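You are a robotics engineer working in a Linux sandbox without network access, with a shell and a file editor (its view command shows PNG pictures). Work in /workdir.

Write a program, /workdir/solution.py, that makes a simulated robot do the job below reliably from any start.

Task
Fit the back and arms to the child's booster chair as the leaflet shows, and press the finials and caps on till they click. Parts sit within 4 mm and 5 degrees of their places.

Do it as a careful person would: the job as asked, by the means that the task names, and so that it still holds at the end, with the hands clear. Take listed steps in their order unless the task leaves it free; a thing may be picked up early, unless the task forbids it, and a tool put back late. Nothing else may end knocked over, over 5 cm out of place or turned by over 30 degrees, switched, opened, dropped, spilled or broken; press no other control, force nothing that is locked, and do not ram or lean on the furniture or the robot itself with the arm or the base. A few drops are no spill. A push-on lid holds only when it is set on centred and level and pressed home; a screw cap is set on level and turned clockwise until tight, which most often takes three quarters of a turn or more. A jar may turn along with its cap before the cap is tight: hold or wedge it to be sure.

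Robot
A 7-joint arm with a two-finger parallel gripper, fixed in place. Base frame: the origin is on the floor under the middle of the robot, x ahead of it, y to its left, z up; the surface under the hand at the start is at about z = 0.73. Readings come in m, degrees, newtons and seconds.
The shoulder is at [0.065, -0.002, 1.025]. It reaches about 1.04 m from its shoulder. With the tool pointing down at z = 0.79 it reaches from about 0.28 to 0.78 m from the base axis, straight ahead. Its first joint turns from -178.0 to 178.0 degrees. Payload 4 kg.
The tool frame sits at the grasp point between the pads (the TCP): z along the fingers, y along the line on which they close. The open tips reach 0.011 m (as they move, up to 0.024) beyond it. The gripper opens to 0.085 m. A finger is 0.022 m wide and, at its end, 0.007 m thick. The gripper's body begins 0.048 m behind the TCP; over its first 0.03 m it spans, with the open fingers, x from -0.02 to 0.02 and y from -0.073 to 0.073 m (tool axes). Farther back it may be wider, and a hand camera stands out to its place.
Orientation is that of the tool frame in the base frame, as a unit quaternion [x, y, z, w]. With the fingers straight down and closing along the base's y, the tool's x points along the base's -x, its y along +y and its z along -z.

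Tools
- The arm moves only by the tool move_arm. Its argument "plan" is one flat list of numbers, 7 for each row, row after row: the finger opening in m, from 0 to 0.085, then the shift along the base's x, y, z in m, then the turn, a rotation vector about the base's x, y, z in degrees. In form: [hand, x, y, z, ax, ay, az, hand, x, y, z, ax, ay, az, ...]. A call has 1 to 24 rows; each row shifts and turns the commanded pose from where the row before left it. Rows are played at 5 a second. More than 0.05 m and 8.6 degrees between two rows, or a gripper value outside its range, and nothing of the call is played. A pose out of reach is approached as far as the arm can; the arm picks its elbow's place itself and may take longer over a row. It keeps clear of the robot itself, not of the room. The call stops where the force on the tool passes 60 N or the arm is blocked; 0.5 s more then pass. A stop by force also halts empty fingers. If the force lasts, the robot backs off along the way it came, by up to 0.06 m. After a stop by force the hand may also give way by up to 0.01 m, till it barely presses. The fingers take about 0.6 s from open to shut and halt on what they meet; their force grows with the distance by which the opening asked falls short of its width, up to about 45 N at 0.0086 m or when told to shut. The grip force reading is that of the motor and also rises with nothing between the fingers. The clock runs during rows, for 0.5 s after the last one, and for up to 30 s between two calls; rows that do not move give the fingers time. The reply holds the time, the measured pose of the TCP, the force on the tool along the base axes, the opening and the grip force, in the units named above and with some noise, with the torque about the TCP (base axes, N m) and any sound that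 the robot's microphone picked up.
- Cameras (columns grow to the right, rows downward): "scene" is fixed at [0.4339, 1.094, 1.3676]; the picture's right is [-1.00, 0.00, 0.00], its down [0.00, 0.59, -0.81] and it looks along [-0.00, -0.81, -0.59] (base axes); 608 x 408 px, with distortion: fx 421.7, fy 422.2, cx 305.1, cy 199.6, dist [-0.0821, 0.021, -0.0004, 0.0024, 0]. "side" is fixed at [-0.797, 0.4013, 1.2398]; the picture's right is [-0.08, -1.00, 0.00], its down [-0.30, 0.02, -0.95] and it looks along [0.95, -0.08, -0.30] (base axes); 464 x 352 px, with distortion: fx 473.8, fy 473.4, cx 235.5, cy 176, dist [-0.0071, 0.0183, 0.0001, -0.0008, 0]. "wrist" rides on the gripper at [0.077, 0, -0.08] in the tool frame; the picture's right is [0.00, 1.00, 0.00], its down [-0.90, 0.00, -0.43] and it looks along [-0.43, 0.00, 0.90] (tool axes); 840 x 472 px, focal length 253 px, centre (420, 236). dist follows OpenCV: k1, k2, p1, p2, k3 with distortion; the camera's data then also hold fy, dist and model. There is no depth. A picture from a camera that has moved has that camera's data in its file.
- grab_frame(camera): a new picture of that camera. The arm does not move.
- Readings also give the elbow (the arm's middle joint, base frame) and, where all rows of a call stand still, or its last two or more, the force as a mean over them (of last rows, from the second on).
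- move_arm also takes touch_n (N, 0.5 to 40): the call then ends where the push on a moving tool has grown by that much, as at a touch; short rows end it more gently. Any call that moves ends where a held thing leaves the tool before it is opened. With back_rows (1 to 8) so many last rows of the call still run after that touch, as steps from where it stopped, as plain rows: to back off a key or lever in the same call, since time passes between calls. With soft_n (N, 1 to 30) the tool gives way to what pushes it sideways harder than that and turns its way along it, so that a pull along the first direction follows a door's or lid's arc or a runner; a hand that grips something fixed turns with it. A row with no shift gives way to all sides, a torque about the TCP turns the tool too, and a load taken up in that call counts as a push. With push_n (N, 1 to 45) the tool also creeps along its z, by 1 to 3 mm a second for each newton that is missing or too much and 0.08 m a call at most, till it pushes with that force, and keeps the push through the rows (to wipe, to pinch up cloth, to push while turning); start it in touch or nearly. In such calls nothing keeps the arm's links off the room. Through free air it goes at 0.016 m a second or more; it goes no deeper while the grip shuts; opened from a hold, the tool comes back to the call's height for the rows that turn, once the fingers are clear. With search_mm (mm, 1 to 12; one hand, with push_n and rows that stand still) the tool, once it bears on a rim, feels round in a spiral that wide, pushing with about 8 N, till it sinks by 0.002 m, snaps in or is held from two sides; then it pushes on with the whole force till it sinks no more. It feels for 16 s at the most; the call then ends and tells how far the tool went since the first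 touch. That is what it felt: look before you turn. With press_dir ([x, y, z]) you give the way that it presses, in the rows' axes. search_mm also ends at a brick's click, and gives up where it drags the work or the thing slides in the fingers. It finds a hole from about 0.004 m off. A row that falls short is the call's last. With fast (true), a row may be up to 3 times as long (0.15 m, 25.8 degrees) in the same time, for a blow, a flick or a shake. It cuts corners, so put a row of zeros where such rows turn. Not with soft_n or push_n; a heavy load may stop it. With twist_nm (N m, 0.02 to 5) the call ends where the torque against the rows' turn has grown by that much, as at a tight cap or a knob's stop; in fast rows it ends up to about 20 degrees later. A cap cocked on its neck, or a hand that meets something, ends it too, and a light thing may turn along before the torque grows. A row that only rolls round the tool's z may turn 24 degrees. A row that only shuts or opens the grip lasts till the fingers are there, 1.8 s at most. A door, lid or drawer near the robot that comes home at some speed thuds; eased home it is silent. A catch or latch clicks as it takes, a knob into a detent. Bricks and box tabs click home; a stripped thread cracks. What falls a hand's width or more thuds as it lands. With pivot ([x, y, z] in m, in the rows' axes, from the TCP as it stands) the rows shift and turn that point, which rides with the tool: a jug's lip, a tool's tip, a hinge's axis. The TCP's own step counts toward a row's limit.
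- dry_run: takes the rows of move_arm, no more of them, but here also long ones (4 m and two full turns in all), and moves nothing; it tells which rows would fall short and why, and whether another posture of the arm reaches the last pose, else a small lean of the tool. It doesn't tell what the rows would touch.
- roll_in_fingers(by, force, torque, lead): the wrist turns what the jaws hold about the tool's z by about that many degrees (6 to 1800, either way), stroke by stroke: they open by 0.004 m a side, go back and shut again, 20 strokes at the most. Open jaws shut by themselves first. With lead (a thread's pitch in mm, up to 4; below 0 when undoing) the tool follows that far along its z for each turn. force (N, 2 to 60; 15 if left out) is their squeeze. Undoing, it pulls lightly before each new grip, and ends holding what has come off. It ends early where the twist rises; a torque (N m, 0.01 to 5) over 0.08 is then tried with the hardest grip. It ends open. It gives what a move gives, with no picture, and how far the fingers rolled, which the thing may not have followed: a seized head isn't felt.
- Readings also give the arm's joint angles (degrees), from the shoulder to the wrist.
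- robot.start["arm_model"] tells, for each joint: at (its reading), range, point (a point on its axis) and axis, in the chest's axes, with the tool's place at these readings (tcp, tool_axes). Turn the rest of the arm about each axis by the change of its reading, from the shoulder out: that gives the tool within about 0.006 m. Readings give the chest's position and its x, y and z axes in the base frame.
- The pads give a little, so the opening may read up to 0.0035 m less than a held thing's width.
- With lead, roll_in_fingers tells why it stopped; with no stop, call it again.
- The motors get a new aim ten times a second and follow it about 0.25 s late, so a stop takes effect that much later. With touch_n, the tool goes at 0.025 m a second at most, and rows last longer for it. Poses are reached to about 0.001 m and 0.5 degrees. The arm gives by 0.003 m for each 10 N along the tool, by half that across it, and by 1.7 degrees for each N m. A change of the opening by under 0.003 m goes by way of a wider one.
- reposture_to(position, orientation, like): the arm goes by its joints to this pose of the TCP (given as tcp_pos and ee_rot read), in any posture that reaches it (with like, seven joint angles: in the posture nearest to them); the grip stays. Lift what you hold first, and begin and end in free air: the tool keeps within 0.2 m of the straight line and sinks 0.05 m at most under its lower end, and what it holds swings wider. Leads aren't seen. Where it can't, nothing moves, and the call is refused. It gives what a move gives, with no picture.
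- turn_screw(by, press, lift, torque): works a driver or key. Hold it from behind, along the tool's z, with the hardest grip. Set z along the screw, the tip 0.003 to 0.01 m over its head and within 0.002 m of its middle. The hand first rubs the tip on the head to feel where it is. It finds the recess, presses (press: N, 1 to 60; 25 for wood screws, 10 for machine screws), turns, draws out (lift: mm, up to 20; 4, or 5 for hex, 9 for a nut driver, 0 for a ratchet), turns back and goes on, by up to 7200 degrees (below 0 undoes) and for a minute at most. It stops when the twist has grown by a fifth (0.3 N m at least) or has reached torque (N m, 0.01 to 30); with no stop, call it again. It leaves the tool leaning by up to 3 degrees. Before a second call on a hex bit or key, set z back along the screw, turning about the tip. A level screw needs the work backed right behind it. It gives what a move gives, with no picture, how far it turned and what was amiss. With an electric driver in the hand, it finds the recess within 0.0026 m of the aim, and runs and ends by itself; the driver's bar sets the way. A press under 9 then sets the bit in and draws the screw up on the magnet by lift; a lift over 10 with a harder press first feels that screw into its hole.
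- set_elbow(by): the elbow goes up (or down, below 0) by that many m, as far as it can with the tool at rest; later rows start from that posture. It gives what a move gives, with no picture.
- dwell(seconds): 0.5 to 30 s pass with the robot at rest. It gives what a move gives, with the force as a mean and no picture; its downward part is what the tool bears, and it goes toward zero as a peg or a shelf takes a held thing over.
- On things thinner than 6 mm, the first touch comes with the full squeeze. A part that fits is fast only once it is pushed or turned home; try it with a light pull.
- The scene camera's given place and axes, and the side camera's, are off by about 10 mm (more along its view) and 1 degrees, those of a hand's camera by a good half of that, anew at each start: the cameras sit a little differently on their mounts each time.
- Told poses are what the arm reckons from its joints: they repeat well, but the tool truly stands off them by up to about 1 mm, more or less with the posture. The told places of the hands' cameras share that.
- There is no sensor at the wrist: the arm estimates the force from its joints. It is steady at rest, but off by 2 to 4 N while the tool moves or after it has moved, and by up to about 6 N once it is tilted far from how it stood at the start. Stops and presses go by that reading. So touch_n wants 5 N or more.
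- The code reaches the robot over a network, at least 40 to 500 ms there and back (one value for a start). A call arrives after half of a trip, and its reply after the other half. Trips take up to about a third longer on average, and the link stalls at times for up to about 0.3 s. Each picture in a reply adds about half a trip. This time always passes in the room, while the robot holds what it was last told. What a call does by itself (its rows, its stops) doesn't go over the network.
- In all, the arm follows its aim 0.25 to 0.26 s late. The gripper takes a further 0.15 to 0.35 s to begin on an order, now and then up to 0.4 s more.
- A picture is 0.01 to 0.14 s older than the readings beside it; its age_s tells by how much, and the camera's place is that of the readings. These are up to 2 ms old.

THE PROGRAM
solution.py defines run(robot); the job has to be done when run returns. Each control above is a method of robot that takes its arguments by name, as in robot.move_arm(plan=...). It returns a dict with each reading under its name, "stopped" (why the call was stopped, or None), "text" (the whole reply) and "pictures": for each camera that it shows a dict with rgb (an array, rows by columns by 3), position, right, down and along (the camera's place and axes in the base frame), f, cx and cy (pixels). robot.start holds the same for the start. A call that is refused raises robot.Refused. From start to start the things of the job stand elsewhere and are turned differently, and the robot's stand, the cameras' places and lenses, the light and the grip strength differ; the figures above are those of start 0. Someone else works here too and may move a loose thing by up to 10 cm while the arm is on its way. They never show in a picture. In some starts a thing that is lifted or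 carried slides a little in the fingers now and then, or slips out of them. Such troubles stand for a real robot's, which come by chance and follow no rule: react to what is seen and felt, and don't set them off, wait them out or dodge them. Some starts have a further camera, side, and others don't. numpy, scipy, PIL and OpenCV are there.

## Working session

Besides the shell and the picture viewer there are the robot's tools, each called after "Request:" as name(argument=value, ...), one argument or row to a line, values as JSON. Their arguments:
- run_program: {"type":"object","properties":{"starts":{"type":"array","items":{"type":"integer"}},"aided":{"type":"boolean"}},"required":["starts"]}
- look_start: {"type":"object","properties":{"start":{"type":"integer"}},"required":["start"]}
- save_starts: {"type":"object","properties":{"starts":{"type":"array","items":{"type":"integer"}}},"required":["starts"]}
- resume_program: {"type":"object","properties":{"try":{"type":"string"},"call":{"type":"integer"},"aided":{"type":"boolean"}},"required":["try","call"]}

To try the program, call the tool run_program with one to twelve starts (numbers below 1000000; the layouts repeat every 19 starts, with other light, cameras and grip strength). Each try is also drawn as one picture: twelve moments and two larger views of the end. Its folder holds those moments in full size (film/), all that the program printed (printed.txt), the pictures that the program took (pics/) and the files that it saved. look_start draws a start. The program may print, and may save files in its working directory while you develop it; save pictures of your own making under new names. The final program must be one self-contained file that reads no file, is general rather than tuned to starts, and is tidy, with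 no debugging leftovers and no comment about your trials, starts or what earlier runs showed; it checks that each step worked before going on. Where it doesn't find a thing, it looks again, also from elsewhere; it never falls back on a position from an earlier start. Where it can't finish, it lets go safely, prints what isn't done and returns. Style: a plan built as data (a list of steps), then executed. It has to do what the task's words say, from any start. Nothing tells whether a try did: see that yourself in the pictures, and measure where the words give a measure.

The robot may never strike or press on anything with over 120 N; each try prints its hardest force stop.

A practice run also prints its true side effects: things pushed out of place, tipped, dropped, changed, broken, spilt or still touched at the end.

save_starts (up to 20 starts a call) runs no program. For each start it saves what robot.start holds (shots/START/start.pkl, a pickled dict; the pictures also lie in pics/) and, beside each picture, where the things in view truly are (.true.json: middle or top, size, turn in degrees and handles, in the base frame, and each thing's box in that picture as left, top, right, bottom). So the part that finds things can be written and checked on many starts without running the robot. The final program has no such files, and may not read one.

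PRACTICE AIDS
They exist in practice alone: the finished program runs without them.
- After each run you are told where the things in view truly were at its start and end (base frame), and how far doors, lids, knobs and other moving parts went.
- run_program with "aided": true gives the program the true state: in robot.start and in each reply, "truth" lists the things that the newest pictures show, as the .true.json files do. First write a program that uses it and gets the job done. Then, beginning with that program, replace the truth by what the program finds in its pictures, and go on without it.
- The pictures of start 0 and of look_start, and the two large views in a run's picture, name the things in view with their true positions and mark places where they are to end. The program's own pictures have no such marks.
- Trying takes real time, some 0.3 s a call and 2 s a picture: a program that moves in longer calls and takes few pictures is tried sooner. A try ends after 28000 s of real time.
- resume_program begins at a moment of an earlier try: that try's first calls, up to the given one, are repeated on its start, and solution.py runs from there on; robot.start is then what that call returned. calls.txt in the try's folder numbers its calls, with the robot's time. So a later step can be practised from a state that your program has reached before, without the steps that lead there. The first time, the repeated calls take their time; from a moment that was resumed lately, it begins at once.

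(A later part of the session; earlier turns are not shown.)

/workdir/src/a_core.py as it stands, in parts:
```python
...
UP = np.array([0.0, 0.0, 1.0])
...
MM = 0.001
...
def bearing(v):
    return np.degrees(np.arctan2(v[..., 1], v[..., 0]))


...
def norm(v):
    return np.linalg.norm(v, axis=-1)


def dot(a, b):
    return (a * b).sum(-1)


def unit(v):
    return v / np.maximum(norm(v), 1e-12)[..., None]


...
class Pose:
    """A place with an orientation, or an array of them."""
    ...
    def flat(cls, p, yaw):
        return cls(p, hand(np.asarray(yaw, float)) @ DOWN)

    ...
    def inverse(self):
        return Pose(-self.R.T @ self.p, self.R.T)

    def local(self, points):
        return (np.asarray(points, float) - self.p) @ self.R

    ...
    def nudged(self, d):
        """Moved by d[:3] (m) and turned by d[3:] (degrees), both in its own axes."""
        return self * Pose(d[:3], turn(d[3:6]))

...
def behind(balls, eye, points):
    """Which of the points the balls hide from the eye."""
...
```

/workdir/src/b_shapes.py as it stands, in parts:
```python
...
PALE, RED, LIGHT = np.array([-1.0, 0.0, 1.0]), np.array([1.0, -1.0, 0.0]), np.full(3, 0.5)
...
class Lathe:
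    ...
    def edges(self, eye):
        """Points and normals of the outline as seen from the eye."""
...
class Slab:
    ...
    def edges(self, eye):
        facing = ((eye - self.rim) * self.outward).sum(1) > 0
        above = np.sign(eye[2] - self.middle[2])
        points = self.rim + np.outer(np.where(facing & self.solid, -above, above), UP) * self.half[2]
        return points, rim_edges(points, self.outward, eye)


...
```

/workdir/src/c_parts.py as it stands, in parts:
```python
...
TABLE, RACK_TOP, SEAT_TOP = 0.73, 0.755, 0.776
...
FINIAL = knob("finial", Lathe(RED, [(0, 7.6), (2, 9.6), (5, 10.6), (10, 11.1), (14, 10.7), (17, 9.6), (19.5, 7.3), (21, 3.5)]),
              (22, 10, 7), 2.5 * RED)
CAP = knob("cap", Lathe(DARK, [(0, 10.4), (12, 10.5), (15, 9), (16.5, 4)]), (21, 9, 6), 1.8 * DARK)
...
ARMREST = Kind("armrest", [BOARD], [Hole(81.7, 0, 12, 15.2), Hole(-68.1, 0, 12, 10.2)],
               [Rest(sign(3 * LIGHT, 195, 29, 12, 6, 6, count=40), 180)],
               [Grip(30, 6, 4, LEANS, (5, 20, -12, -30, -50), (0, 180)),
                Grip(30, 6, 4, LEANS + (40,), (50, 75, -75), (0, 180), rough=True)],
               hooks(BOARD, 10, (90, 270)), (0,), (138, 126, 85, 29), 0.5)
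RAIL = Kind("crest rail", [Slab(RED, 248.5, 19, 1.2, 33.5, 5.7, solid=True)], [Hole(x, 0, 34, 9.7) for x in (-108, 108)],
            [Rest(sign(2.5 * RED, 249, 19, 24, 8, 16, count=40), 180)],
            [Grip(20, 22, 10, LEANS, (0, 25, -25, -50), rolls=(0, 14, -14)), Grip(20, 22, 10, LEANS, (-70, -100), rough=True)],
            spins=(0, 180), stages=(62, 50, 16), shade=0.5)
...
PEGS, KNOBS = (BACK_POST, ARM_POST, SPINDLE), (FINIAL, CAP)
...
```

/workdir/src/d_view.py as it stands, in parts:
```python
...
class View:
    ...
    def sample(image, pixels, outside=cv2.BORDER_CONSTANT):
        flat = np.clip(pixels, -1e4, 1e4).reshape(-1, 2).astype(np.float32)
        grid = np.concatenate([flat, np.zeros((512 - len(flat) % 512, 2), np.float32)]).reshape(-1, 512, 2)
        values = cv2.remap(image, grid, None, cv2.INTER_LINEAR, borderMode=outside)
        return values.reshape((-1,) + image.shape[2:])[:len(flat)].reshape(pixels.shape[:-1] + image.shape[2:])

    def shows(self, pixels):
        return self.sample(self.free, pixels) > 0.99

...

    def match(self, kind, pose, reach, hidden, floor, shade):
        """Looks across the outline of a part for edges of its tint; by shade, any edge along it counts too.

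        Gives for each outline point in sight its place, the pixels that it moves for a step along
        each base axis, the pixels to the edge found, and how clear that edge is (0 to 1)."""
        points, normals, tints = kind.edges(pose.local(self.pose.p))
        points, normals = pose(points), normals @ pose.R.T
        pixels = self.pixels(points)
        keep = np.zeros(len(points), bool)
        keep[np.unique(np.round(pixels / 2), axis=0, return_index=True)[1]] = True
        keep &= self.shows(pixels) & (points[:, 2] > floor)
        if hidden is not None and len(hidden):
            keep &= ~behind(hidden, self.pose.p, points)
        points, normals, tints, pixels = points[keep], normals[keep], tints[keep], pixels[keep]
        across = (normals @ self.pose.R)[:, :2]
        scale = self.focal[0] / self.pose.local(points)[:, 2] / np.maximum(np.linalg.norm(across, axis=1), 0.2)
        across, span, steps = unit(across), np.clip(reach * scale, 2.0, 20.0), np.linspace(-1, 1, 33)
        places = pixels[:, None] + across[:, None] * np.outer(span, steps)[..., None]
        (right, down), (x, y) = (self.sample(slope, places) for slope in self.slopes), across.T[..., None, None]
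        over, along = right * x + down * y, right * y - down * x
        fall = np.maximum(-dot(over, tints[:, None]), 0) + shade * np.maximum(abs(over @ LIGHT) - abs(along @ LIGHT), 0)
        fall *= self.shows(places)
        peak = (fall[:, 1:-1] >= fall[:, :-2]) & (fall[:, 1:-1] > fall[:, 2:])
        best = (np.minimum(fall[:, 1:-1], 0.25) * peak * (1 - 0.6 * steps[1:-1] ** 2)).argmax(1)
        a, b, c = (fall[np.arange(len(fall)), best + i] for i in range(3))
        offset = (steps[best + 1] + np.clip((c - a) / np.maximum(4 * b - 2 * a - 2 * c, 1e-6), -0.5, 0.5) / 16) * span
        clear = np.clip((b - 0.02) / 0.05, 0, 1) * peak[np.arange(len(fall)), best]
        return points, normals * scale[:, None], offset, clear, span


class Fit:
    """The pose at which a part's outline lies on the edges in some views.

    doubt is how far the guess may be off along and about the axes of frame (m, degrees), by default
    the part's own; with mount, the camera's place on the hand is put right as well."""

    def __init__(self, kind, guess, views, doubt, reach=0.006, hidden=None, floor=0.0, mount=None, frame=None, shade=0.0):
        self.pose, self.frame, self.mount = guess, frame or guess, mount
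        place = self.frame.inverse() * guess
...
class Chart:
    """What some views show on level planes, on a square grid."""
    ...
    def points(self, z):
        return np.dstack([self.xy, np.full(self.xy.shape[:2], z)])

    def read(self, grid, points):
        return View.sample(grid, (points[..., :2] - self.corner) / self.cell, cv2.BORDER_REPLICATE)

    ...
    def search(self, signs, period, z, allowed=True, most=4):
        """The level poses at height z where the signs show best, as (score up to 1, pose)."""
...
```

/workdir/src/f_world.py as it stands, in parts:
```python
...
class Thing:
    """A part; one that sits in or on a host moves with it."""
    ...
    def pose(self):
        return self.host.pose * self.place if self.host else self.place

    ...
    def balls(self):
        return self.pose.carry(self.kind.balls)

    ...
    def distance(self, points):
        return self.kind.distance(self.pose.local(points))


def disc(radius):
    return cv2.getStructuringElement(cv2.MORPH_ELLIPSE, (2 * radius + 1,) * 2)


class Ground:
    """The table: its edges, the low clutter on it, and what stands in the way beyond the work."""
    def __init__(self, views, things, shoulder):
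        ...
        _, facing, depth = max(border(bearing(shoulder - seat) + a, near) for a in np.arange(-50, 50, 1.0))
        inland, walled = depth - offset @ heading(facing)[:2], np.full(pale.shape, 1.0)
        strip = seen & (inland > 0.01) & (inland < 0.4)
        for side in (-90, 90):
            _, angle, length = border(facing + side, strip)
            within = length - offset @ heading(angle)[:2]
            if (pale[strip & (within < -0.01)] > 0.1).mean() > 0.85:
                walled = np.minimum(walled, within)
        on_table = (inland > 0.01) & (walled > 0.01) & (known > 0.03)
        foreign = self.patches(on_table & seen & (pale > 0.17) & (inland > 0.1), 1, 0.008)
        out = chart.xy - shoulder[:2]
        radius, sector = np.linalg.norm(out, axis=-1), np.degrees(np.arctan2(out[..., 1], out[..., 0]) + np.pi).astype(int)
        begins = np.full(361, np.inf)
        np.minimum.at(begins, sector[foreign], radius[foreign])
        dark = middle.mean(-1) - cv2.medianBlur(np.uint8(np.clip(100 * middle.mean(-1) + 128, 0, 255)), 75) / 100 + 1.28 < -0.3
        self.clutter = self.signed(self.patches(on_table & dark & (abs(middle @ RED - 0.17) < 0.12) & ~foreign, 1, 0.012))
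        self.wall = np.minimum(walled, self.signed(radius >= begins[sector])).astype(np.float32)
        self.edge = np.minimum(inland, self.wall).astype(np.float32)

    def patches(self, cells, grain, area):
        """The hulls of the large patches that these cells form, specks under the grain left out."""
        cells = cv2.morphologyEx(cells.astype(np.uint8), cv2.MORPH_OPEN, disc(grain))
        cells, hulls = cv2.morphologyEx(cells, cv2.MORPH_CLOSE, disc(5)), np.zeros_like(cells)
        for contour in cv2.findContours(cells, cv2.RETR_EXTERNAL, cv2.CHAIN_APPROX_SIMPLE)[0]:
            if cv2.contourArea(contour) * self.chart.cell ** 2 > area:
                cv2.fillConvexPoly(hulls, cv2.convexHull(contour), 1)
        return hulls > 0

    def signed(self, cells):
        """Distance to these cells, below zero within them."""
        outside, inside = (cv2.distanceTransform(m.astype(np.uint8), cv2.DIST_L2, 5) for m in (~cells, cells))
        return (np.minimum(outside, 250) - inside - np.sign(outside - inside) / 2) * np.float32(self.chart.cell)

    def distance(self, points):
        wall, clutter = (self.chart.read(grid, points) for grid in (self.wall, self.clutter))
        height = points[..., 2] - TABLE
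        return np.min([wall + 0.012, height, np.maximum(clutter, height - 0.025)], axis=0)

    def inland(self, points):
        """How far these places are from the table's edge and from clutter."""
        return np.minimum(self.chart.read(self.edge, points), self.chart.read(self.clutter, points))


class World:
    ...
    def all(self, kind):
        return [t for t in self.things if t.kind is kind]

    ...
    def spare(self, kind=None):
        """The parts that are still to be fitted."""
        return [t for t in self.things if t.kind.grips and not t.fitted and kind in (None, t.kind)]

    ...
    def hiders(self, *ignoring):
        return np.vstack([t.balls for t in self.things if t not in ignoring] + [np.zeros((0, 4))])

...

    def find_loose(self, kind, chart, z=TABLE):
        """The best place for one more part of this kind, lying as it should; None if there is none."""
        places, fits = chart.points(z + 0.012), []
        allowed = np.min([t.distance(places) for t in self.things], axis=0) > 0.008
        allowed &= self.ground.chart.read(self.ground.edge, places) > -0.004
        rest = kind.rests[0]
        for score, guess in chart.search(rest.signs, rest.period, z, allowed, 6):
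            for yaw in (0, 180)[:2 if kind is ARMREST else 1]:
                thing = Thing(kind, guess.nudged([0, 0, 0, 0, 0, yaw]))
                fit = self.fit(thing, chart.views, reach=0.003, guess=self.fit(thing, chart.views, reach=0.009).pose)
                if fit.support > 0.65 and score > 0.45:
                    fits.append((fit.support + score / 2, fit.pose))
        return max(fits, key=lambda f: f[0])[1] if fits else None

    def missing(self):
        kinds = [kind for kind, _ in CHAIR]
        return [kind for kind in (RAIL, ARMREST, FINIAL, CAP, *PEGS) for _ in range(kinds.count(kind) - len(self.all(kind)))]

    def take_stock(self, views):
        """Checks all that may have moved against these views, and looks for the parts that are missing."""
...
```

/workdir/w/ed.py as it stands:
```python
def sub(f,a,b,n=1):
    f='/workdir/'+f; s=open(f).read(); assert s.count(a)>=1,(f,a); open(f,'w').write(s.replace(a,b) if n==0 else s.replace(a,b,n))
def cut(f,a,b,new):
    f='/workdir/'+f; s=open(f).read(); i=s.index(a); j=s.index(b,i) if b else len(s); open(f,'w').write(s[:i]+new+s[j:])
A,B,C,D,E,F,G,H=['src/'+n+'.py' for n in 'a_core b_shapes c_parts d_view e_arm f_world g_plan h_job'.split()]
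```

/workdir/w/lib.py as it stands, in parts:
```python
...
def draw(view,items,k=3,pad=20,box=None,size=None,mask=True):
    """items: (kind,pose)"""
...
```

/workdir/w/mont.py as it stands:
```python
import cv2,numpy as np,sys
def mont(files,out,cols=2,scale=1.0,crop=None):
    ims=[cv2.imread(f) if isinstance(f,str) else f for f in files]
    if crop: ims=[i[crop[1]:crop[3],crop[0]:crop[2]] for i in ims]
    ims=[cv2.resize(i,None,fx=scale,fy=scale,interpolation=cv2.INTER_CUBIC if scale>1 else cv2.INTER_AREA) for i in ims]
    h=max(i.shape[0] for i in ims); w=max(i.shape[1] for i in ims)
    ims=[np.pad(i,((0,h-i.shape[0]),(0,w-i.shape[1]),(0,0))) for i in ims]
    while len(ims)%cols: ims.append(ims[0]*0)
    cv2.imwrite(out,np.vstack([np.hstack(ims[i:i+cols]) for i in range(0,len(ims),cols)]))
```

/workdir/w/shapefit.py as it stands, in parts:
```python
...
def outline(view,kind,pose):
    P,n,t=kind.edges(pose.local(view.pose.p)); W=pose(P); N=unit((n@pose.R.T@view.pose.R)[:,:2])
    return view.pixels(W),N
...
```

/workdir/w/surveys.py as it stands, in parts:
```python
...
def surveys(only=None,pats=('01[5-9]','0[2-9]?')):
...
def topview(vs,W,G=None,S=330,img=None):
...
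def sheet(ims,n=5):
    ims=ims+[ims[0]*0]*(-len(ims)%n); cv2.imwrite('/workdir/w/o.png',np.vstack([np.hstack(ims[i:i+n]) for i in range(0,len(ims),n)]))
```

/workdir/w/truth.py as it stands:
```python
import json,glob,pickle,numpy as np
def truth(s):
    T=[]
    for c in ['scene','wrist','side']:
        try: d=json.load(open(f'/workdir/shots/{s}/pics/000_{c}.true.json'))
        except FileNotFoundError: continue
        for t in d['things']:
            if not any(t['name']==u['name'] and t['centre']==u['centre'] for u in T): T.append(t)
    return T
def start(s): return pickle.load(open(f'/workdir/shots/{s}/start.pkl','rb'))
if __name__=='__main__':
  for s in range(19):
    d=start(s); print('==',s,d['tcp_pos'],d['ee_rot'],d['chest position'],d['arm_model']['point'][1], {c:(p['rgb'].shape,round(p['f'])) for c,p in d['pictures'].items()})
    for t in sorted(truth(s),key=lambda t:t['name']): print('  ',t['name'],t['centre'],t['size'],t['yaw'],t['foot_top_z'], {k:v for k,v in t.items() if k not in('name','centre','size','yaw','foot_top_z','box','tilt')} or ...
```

View /workdir/w/o.png

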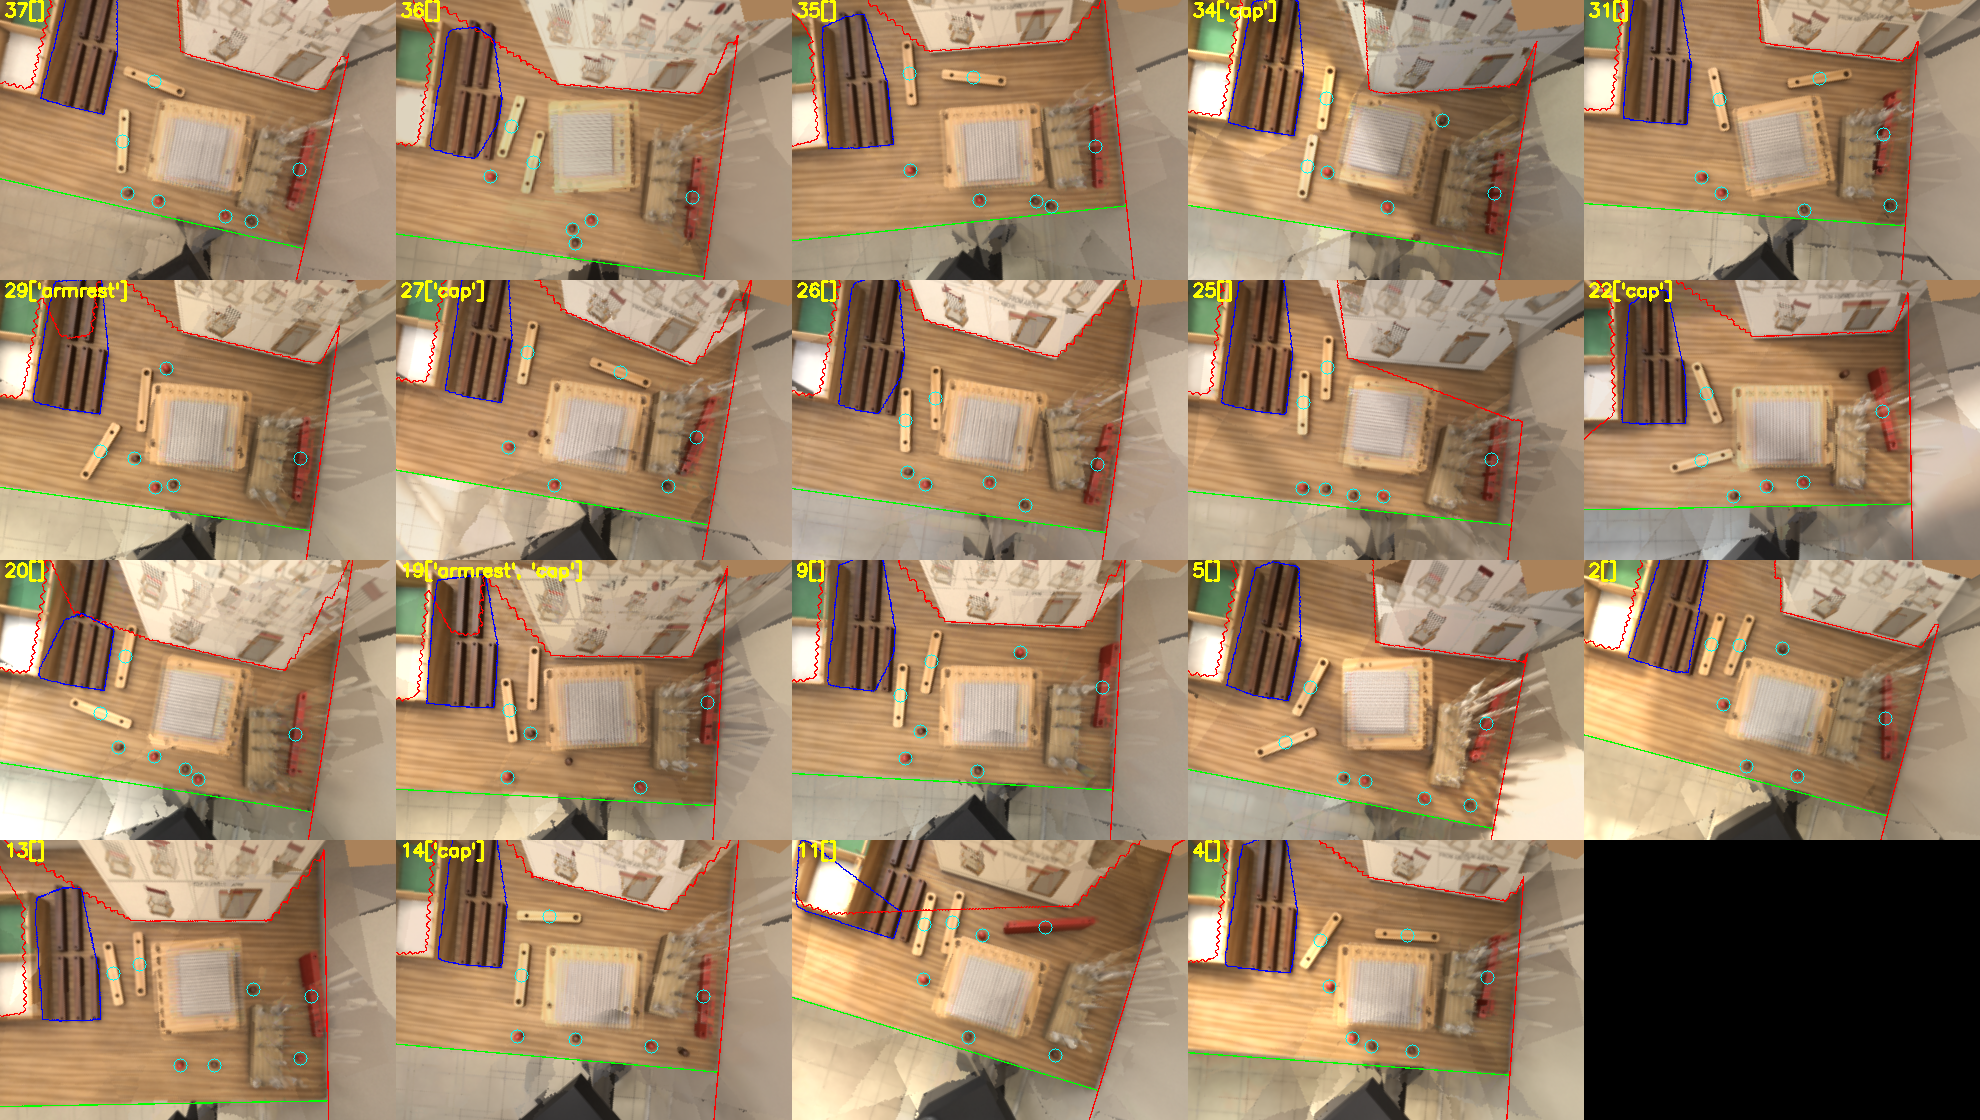

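```bash
cd /workdir/w && cat > t.py <<'E'
from surveys import *
for s,vs,W in surveys():
    W.things=[t for t in W.things if t.host or not t.kind.grips]
    W.ground=Ground(vs[:5],W.things,W.kin.shoulder)
    chart=Chart(vs,W.seat.pose.p,0.52,0.004); line=f'{s:2d}'
    for kind,n in ((RAIL,1),(ARMREST,2),(FINIAL,2),(CAP,2)):
        places=chart.points(TABLE+0.012)
        allowed=np.min([t.distance(places) for t in W.things],axis=0)>0.008
        allowed&=W.ground.chart.read(W.ground.edge,places)>-0.004
        rest=kind.rests[0]; R=[]
        for score,guess in chart.search(rest.signs,rest.period,TABLE,allowed,10):
            for yaw in (0,180)[:2 if kind is ARMREST else 1]:
                th=Thing(kind,guess.nudged([0,0,0,0,0,yaw]))
                fit=W.fit(th,vs,reach=0.003,guess=W.fit(th,vs,reach=0.009).pose)
                R.append((fit.support+score/2,score,fit.support,fit.pose))
        R.sort(key=lambda r:-r[0]); K=[]
        for r in R:
            if all(Thing(kind,k[3]).distance(r[3].p+0.005*UP)>0.005 for k in K): K.append(r)
        line+=' |'+kind.name[:3]+' '+' '.join(('/ ' if i==n else '')+f'{r[1]:.2f},{r[2]:.2f}' for i,r in enumerate(K[:n+1]))
        W.things+=[Thing(kind,k[3]) for k in K[:n]]
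    print(line)
E
python3 t.py
```

```text
37 |cre 0.88,0.95 / 0.48,0.43 |arm 0.98,0.96 0.97,0.95 / 0.87,0.47 |fin 1.00,0.97 1.00,0.96 / 0.35,0.38 |cap 0.90,0.99 0.82,0.99 / 0.89,0.43
36 |cre 0.92,0.89 |arm 0.91,0.87 0.97,0.81 / 0.94,0.45 |fin 0.91,0.97 0.94,0.95 / 0.51,0.27 |cap 0.97,0.94 0.91,0.96 / 0.88,0.37
35 |cre 0.92,0.92 |arm 0.96,0.96 0.94,0.95 / 0.94,0.44 |fin 1.00,0.96 1.00,0.91 / 0.27,0.35 |cap 0.88,1.00 0.84,0.99 / 0.89,0.32
34 |cre 0.90,0.93 |arm 0.94,0.95 0.93,0.94 / 0.95,0.46 |fin 1.00,1.00 0.99,0.98 / 0.38,0.73 |cap 0.95,0.80 0.85,0.52 / 0.87,0.49
31 |cre 0.77,0.83 / 0.39,0.32 |arm 0.97,0.98 0.93,0.96 / 0.93,0.47 |fin 1.00,1.00 1.00,1.00 / 0.47,0.50 |cap 0.87,1.00 0.83,1.00 / 0.89,0.44
29 |cre 0.94,0.97 |arm 0.91,0.97 0.96,0.42 / 0.93,0.41 |fin 0.99,1.00 1.00,0.99 / 0.44,0.20 |cap 0.98,1.00 0.88,1.00 / 0.88,0.46
27 |cre 0.85,0.92 |arm 1.00,0.96 0.91,0.96 / 0.91,0.46 |fin 1.00,1.00 0.95,1.00 / 0.34,0.73 |cap 0.97,0.99 0.89,0.41 / 0.84,0.40
26 |cre 0.97,0.90 |arm 0.98,0.94 0.90,0.87 / 0.87,0.48 |fin 1.00,0.98 0.99,0.93 / 0.31,0.48 |cap 0.90,0.98 0.92,0.95 / 0.90,0.43
25 |cre 0.86,0.84 / 0.39,0.39 |arm 0.95,0.91 0.94,0.89 / 0.89,0.49 |fin 1.00,1.00 1.00,0.94 / 0.33,0.53 |cap 0.99,0.94 0.93,0.92 / 0.87,0.47
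22 |cre 0.81,0.94 |arm 0.97,0.95 0.93,0.92 / 0.93,0.46 |fin 1.00,1.00 1.00,0.98 / 0.69,0.56 |cap 1.00,0.98 0.88,0.53 / 0.82,0.45
20 |cre 0.94,0.86 / 0.44,0.34 |arm 0.92,0.94 0.99,0.83 / 0.92,0.44 |fin 1.00,0.82 0.99,0.71 / 0.37,0.31 |cap 0.90,0.94 0.94,0.88 / 0.87,0.55
19 |cre 0.88,0.93 |arm 0.97,0.94 0.91,0.96 / 0.97,0.50 |fin 0.98,1.00 0.94,1.00 / 0.68,0.53 |cap 0.96,0.98 0.93,0.97 / 0.86,0.62
 9 |cre 0.83,0.97 |arm 1.00,0.93 0.95,0.96 / 0.87,0.48 |fin 1.00,1.00 1.00,0.91 / 0.68,0.64 |cap 0.98,1.00 0.88,1.00 / 0.87,0.46
 5 |cre 0.74,0.89 / 0.40,0.12 |arm 0.94,0.95 0.91,0.96 / 0.94,0.45 |fin 1.00,0.99 0.99,0.97 / 0.57,0.39 |cap 0.96,0.98 0.91,0.98 / 0.93,0.45
 2 |cre 0.87,0.90 / 0.41,0.45 |arm 0.95,0.90 0.99,0.80 / 0.94,0.45 |fin 1.00,0.92 0.98,0.90 / 0.69,0.27 |cap 0.96,0.97 0.92,0.97 / 0.87,0.39
13 |cre 0.82,0.81 / 0.48,0.34 |arm 0.95,0.96 1.00,0.86 / 0.93,0.42 |fin 1.00,0.88 0.99,0.80 / 0.65,0.33 |cap 0.92,0.95 0.88,0.88 / 0.88,0.36
14 |cre 0.86,0.95 / 0.41,0.46 |arm 0.96,0.96 0.97,0.93 / 0.93,0.52 |fin 1.00,1.00 0.93,0.94 / 0.51,0.23 |cap 0.85,1.00 0.88,0.39 / 1.00,0.30
11 |cre 1.00,0.84 |arm 0.96,0.77 0.78,0.79 / 0.84,0.45 |fin 1.00,0.84 1.00,0.81 / 0.76,0.49 |cap 0.88,0.98 0.94,0.91 / 0.87,0.44
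 4 |cre 0.85,0.83 / 0.43,0.10 |arm 0.98,0.91 1.00,0.77 / 0.95,0.42 |fin 1.00,0.88 1.00,0.81 / 0.52,0.31 |cap 0.93,0.95 0.85,0.98 / 0.87,0.38
```

```bash
cd /workdir/w && python3 - <<'E'
from ed import *
sub(F,"""        foreign = self.patches(on_table & seen & (pale > 0.17) & (inland > 0.1), 1, 0.008)
""","""        foreign = self.patches(on_table & seen & (pale > 0.17) & (middle.mean(-1) > -0.5) & (inland > 0.1), 0.008)
""")
sub(F,"& ~foreign, 1, 0.012))","& ~foreign, 0.012))")
cut(F,"    def patches(","    def signed(","""    def patches(self, cells, area):
        \"\"\"The large patches that these cells form, with gaps filled in and specks and spurs left out.\"\"\"
        cells, filled = cells.astype(np.uint8), np.zeros(cells.shape, np.uint8)
        for operation, radius in ((cv2.MORPH_OPEN, 1), (cv2.MORPH_CLOSE, 7), (cv2.MORPH_OPEN, 6)):
            cells = cv2.morphologyEx(cells, operation, disc(radius))
        for contour in cv2.findContours(cells, cv2.RETR_EXTERNAL, cv2.CHAIN_APPROX_SIMPLE)[0]:
            if cv2.contourArea(contour) * self.chart.cell ** 2 > area:
                cv2.fillPoly(filled, [contour], 1)
        return filled > 0

""")
sub(F,"""        allowed &= self.ground.chart.read(self.ground.edge, places) > -0.004
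""","""        allowed &= self.ground.inland(places) > -0.012
""")
sub(F,"z, allowed, 6):","z, allowed, 16):")
sub(F,"""                    fits.append((fit.support + score / 2, fit.pose))
""","""                    fits.append((fit.support + score / 2, fit.pose))
            if fits and fits[-1][0] > 1.25:
                break
""")
E
cat > t.py <<'E'
from surveys import *
ims=[]
for s,vs,W in surveys():
    W.things=[t for t in W.things if t.host or not t.kind.grips]
    W.ground=Ground(vs[:5],W.things,W.kin.shoulder); W.take_stock(vs)
    G=Ground(vs,W.things,W.kin.shoulder)
    a,px=topview(vs,W,G); cv2.putText(a,str(s)+str([k.name for k in W.missing()]),(4,16),0,.6,(0,255,255),2); ims.append(a)
    for t in W.spare():
        if not t.host: cv2.circle(a,px(t.pose.p),7,(255,255,0),1)
sheet(ims)
E
time python3 t.py
```

```text
real	1m58.050s
user	2m0.896s
sys	0m0.801s
```

View /workdir/w/o.png

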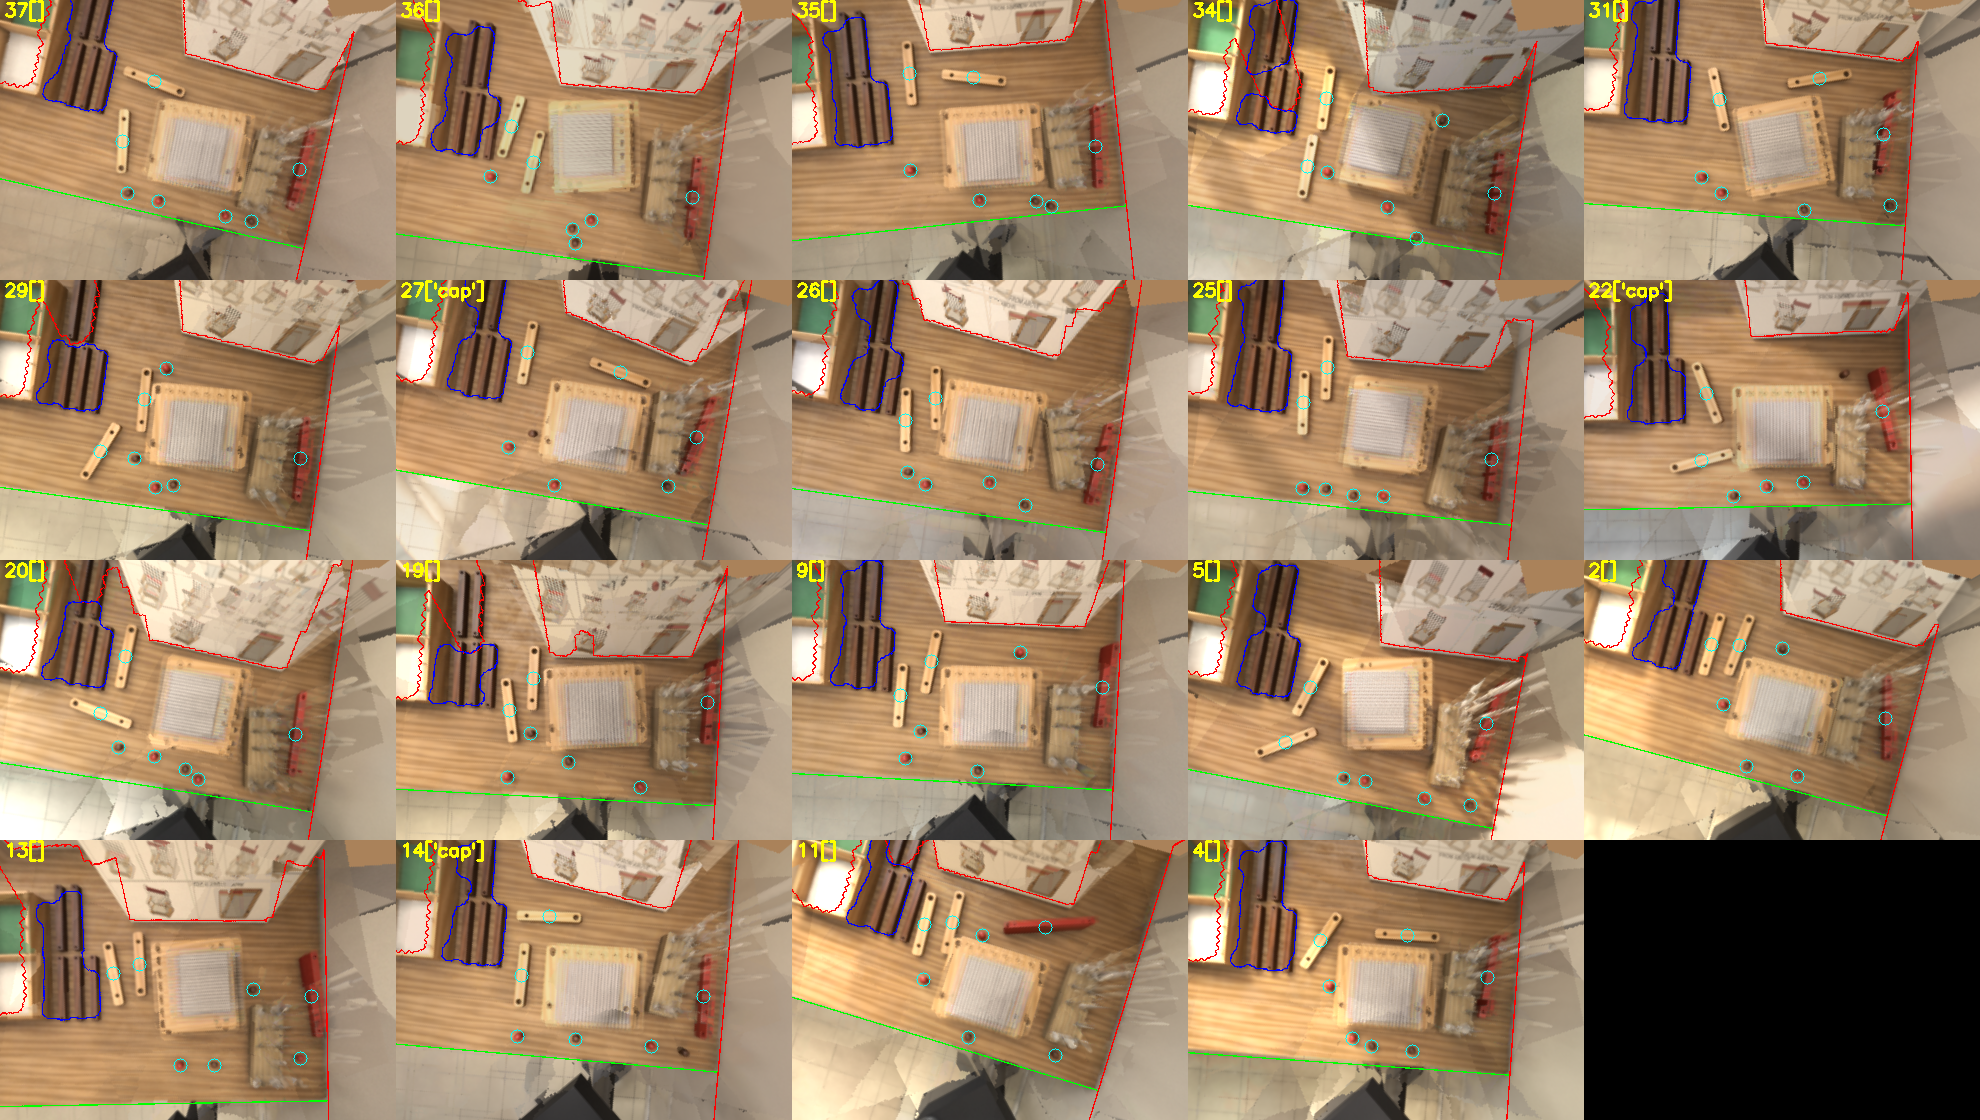

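```bash
cd /workdir/w && cat > t.py <<'E'
from surveys import *
ims=[]
for s,vs,W in surveys([27,22,14]):
    W.things=[t for t in W.things if t.host or not t.kind.grips]
    W.ground=Ground(vs[:5],W.things,W.kin.shoulder); W.take_stock(vs)
    chart=Chart(vs,W.seat.pose.p,0.52,0.004); places=chart.points(TABLE+0.012)
    allowed=(np.min([t.distance(places) for t in W.things],axis=0)>0.008)&(W.ground.inland(places)>-0.012)
    R=[]
    for score,guess in chart.search(CAP.rests[0].signs,0,TABLE,allowed,40):
        th=Thing(CAP,guess); fit=W.fit(th,vs,reach=0.003,guess=W.fit(th,vs,reach=0.009).pose); R.append((round(score,2),round(fit.support,2),fit.pose))
    print(s,[(a,float(b)) for a,b,c in R])
    p=max(R,key=lambda r:r[1])[2]
    ims+=[cv2.resize(draw(v,[(CAP,p)],pad=12,size=(250,250)),(250,250)) for v in vs]
sheet(ims,6)
E
python3 t.py
```

```text
27 [(0.94, 0.19), (0.98, 0.25), (0.82, 0.37), (0.81, 0.45), (0.9, 0.38), (0.89, 0.37), (0.84, 0.29), (0.8, 0.35), (0.75, 0.2), (0.83, 0.31), (0.76, 0.25), (0.73, 0.26), (0.7, 0.29), (0.71, 0.2), (0.75, 0.31), (0.73, 0.26), (0.76, 0.15), (0.76, 0.08), (0.77, 0.18), (0.7, 0.28), (0.69, 0.31), (0.71, 0.27), (0.75, 0.23), (0.67, 0.29), (0.66, 0.34), (0.65, 0.23), (0.62, 0.41), (0.64, 0.28), (0.66, 0.22), (0.61, 0.29), (0.61, 0.3), (0.63, 0.2), (0.68, 0.48), (0.7, 0.12), (0.56, 0.35), (0.57, 0.22), (0.56, 0.26), (0.68, 0.17), (0.53, 0.26), (0.48, 0.41)]
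22 [(1.0, 0.34), (0.88, 0.38), (0.83, 0.32), (0.87, 0.33), (0.89, 0.31), (0.84, 0.4), (0.77, 0.29), (0.74, 0.32), (0.78, 0.5), (0.76, 0.23), (0.77, 0.29), (0.75, 0.28), (0.76, 0.22), (0.75, 0.32), (0.72, 0.39), (0.88, 0.23), (0.76, 0.24), (0.66, 0.3), (0.73, 0.41), (0.62, 0.16), (0.74, 0.2), (0.65, 0.21), (0.74, 0.29), (0.64, 0.33), (0.65, 0.27), (0.62, 0.45), (0.59, 0.26), (0.64, 0.32), (0.63, 0.16), (0.62, 0.36), (0.72, 0.33), (0.58, 0.11), (0.62, 0.09), (0.61, 0.35), (0.61, 0.21), (0.58, 0.31), (0.59, 0.12), (0.57, 0.45), (0.6, 0.19), (0.69, 0.53)]
14 [(1.0, 0.3), (0.87, 0.26), (0.87, 0.22), (0.83, 0.39), (0.83, 0.32), (0.87, 0.34), (0.8, 0.25), (0.87, 0.35), (0.75, 0.19), (0.76, 0.28), (0.77, 0.23), (0.74, 0.29), (0.74, 0.22), (0.76, 0.24), (0.76, 0.24), (0.75, 0.24), (0.66, 0.46), (0.65, 0.26), (0.67, 0.23), (0.67, 0.26), (0.65, 0.52), (0.61, 0.44), (0.76, 0.24), (0.66, 0.21), (0.62, 0.23), (0.6, 0.28), (0.66, 0.18), (0.6, 0.27), (0.6, 0.97), (0.57, 0.25), (0.57, 0.24), (0.54, 0.23), (0.48, 0.22), (0.59, 0.32), (0.46, 0.25), (0.52, 0.2), (0.54, 0.39), (0.56, 0.5), (0.52, 0.2), (0.47, 0.13)]
```

```bash
cd /workdir/w && sed -i 's/p=max(R,key=lambda r:r\[1\])\[2\]/p=G0[{27:1,22:0,14:0}[s]]; print(p.p)/; s/    R=\[\]/    R=[]; G0=[g for _,g in chart.search(CAP.rests[0].signs,0,TABLE,allowed,3)]/; s/allowed,40)/allowed,2)/' t.py && python3 t.py; python3 - <<'E'
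from lib import *
for s in (8,3,14): print([ (t['centre'],t['tilt']) for t in truth(s) if 'cap' in t['name']])
E
```

```text
27 [(0.94, 0.19), (0.98, 0.25)]
[0.21394725 0.26620906 0.73      ]
22 [(1.0, 0.34), (0.88, 0.38)]
[0.72764284 0.39111751 0.73      ]
14 [(1.0, 0.3), (0.87, 0.26)]
[0.48048702 0.08739672 0.73      ]
[([0.212, 0.537, 0.738], 0)]
[([0.236, 0.374, 0.738], 0)]
[([0.485, 0.075, 0.738], 0)]
```

View /workdir/w/o.png

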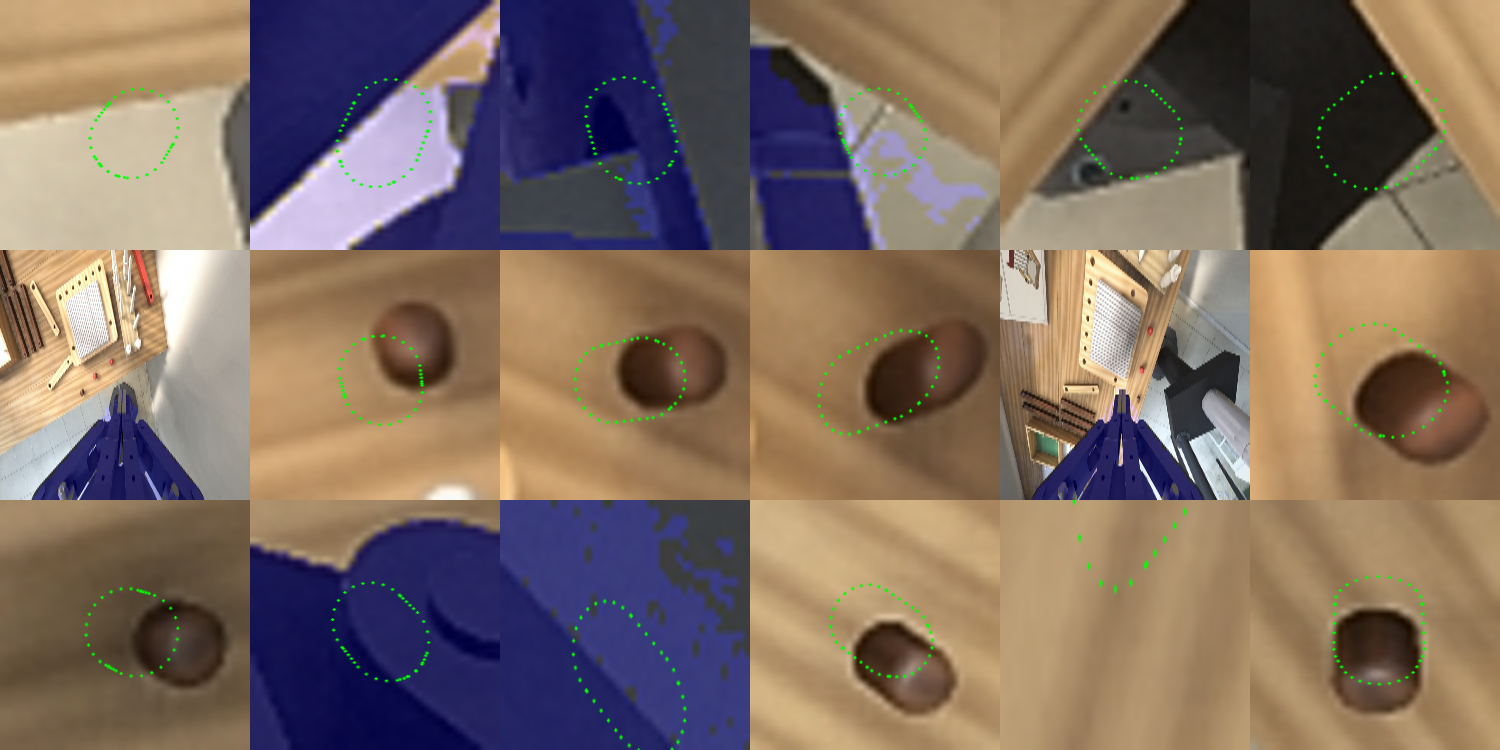

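```bash
cd /workdir && python3 - <<'E'
import cv2,glob,numpy as np
f=sorted(glob.glob('runs/018_start5/film/*'))
print(f[-4:])
im=cv2.imread([x for x in f if 'scene' in x or True][-3]); print(im.shape)
ims=[]
for x in (f[0],f[10]):
    im=cv2.imread(x); h,w=im.shape[:2]; ims.append(cv2.resize(im[int(h*.35):int(h*.75),int(w*.25):int(w*.7)],(800,480),interpolation=cv2.INTER_CUBIC))
cv2.imwrite('w/o.png',np.hstack(ims))
E
```

```text
['runs/018_start5/film/08_188s.png', 'runs/018_start5/film/09_225s.png', 'runs/018_start5/film/10_255s.png', 'runs/018_start5/film/11_299s.png']
(400, 640, 3)
```

View /workdir/w/o.png

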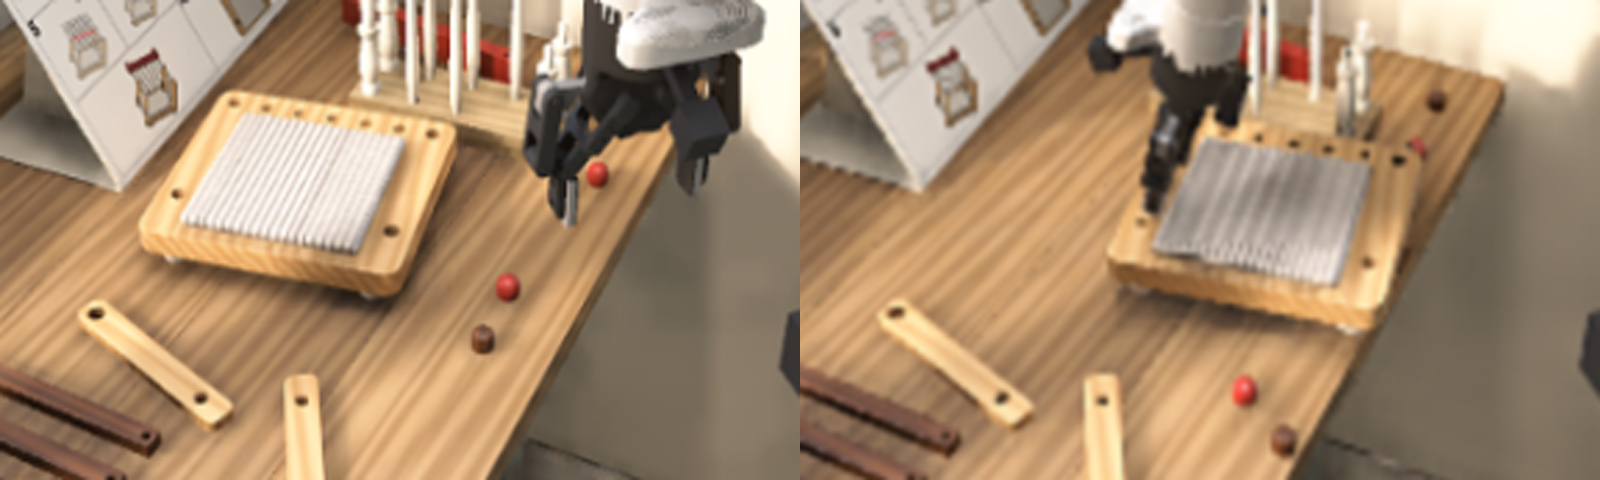

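```bash
cd /workdir/w && python3 - <<'E'
from ed import *
# ---- ground
cut(F,"        on_table = (inland > 0.01)","    def patches(","""        on_table, shade = (inland > 0.01) & (walled > 0.01) & (known > 0.012), middle.mean(-1)
        dark = shade - cv2.medianBlur(np.uint8(np.clip(100 * shade + 128, 0, 255)), 75) / 100 + 1.28 < -0.3
        clutter = self.patches(on_table & dark & (abs(middle @ RED - 0.17) < 0.12) & (pale < 0.29), 2, 0.012)
        foreign = self.patches(on_table & seen & (pale > 0.17) & (shade > -0.5) & (inland > 0.1) & ~clutter, 6, 0.008)
        out = chart.xy - shoulder[:2]
        radius, sector, begins = norm(out), (bearing(out) + 180).astype(int), np.full(361, np.inf)
        np.minimum.at(begins, sector[foreign], radius[foreign])
        self.clutter, self.wall = self.signed(clutter), np.minimum(walled, self.signed(radius >= begins[sector])).astype(np.float32)
        self.edge = np.minimum(inland, self.wall).astype(np.float32)

""")
sub(F,"def patches(self, cells, area):","def patches(self, cells, spur, area):")
sub(F,"(cv2.MORPH_OPEN, 6)","(cv2.MORPH_OPEN, spur)")
# ---- view: outline / fall / rate
cut(D,"    def match(self","class Fit:",'''    def outline(self, kind, pose, hidden, floor):
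        """The points of a part's outline that are in sight, with their normals, tints and pixels."""
        points, normals, tints = kind.edges(pose.local(self.pose.p))
        points, normals = pose(points), normals @ pose.R.T
        pixels = self.pixels(points)
        keep = np.zeros(len(points), bool)
        keep[np.unique(np.round(pixels / 2), axis=0, return_index=True)[1]] = True
        keep &= self.shows(pixels) & (points[:, 2] > floor)
        if hidden is not None and len(hidden):
            keep &= ~behind(hidden, self.pose.p, points)
        return points[keep], normals[keep], tints[keep], pixels[keep]

    def fall(self, places, normals, tints, shade):
        """How fast the tint falls off outward at places beside each outline point; by shade, any edge counts too."""
        (right, down), (x, y) = (self.sample(slope, places) for slope in self.slopes), unit((normals @ self.pose.R)[:, :2]).T[..., None, None]
        over, along = right * x + down * y, right * y - down * x
        fall = np.maximum(-dot(over, tints[:, None]), 0) + shade * np.maximum(abs(over @ LIGHT) - abs(along @ LIGHT), 0)
        return fall * self.shows(places)

    def rate(self, kind, pose, others, hidden, shade):
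        """For other poses close to this one, how clear an edge lies under each outline point (0 to 1)."""
        points, normals, tints, _ = self.outline(kind, pose, hidden, 0.0)
        moved = np.einsum("oij,pj->poi", others.R, pose.local(points)) + others.p
        return np.clip(self.fall(self.pixels(moved), normals, tints, shade) / 0.07, 0, 1)

    def match(self, kind, pose, reach, hidden, floor, shade):
        """Looks across the outline of a part for its edges.

        Gives for each outline point in sight its place, the pixels that it moves for a step along each
        base axis, the pixels to the edge found, how clear that edge is (0 to 1) and the pixels searched."""
        points, normals, tints, pixels = self.outline(kind, pose, hidden, floor)
        across = (normals @ self.pose.R)[:, :2]
        scale = self.focal[0] / self.pose.local(points)[:, 2] / np.maximum(norm(across), 0.2)
        span, steps = np.clip(reach * scale, 2.0, 20.0), np.linspace(-1, 1, 33)
        fall = self.fall(pixels[:, None] + unit(across)[:, None] * np.outer(span, steps)[..., None], normals, tints, shade)
        peak = (fall[:, 1:-1] >= fall[:, :-2]) & (fall[:, 1:-1] > fall[:, 2:])
        best = (np.minimum(fall[:, 1:-1], 0.25) * peak * (1 - 0.6 * steps[1:-1] ** 2)).argmax(1)
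        a, b, c = (fall[np.arange(len(fall)), best + i] for i in range(3))
        offset = (steps[best + 1] + np.clip((c - a) / np.maximum(4 * b - 2 * a - 2 * c, 1e-6), -0.5, 0.5) / 16) * span
        clear = np.clip((b - 0.02) / 0.05, 0, 1) * peak[np.arange(len(fall)), best]
        return points, normals * scale[:, None], offset, clear, span


''')
cut(F,"    def find_loose(","    def missing(",'''    def settle(self, kind, guess, views):
        """Of the level shifts and turns near the guess, the one that fits the views best, as (score, pose)."""
        steps, hidden = np.arange(-14, 15, 2) * MM, self.hiders()
        x, y, yaw = (v.ravel() for v in np.meshgrid(steps, steps, (0,) if kind in KNOBS else (-3, -1.5, 0, 1.5, 3)))
        turns, middle = Pose.flat(np.column_stack([x, y, 0 * x]), yaw), Pose(guess(kind.balls[:, :3].mean(0)))
        poses = middle * turns * (middle.inverse() * guess)
        clear = np.vstack([view.rate(kind, guess, poses, hidden, 0.0) for view in views])
        scores = clear.sum(0) / (len(clear) + 20)
        return scores.max(), poses[scores.argmax()]

    def find_loose(self, kind, chart, z=TABLE):
        """The best place for one more part of this kind, lying as it should; None if there is none."""
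        places, rest = chart.points(z + 0.012), kind.rests[0]
        allowed = (np.min([t.distance(places) for t in self.things], axis=0) > 0.008) & (self.ground.inland(places) > -0.012)
        found = [self.settle(kind, guess * rest.pose, chart.views) for _, guess in chart.search(rest.signs, rest.period, z, allowed, 16)]
        fits = [self.fit(Thing(kind, pose.nudged([0, 0, 0, 0, 0, yaw])), chart.views, reach=0.003)
                for _, pose in sorted(found, key=lambda f: -f[0])[:2] for yaw in (0, 180)[:2 if kind is ARMREST else 1]]
        best = max(fits, key=lambda fit: fit.support, default=None)
        return best.pose if best and best.support > 0.68 else None

''')
E
cat > t.py <<'E'
from surveys import *
ims=[]
for s,vs,W in surveys():
    W.things=[t for t in W.things if t.host or not t.kind.grips]; t0=time.time()
    W.ground=Ground(vs[:5],W.things,W.kin.shoulder); W.take_stock(vs)
    G=Ground(vs,W.things,W.kin.shoulder)
    a,px=topview(vs,W,G); cv2.putText(a,str(s)+str([k.name for k in W.missing()])+f'{time.time()-t0:.0f}s',(4,16),0,.6,(0,255,255),2); ims.append(a)
    for t in W.spare():
        if not t.host: cv2.circle(a,px(t.pose.p),7,(255,255,0),1)
sheet(ims)
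E
time python3 t.py
```

```text
real	2m30.710s
user	2m39.053s
sys	0m2.619s
```

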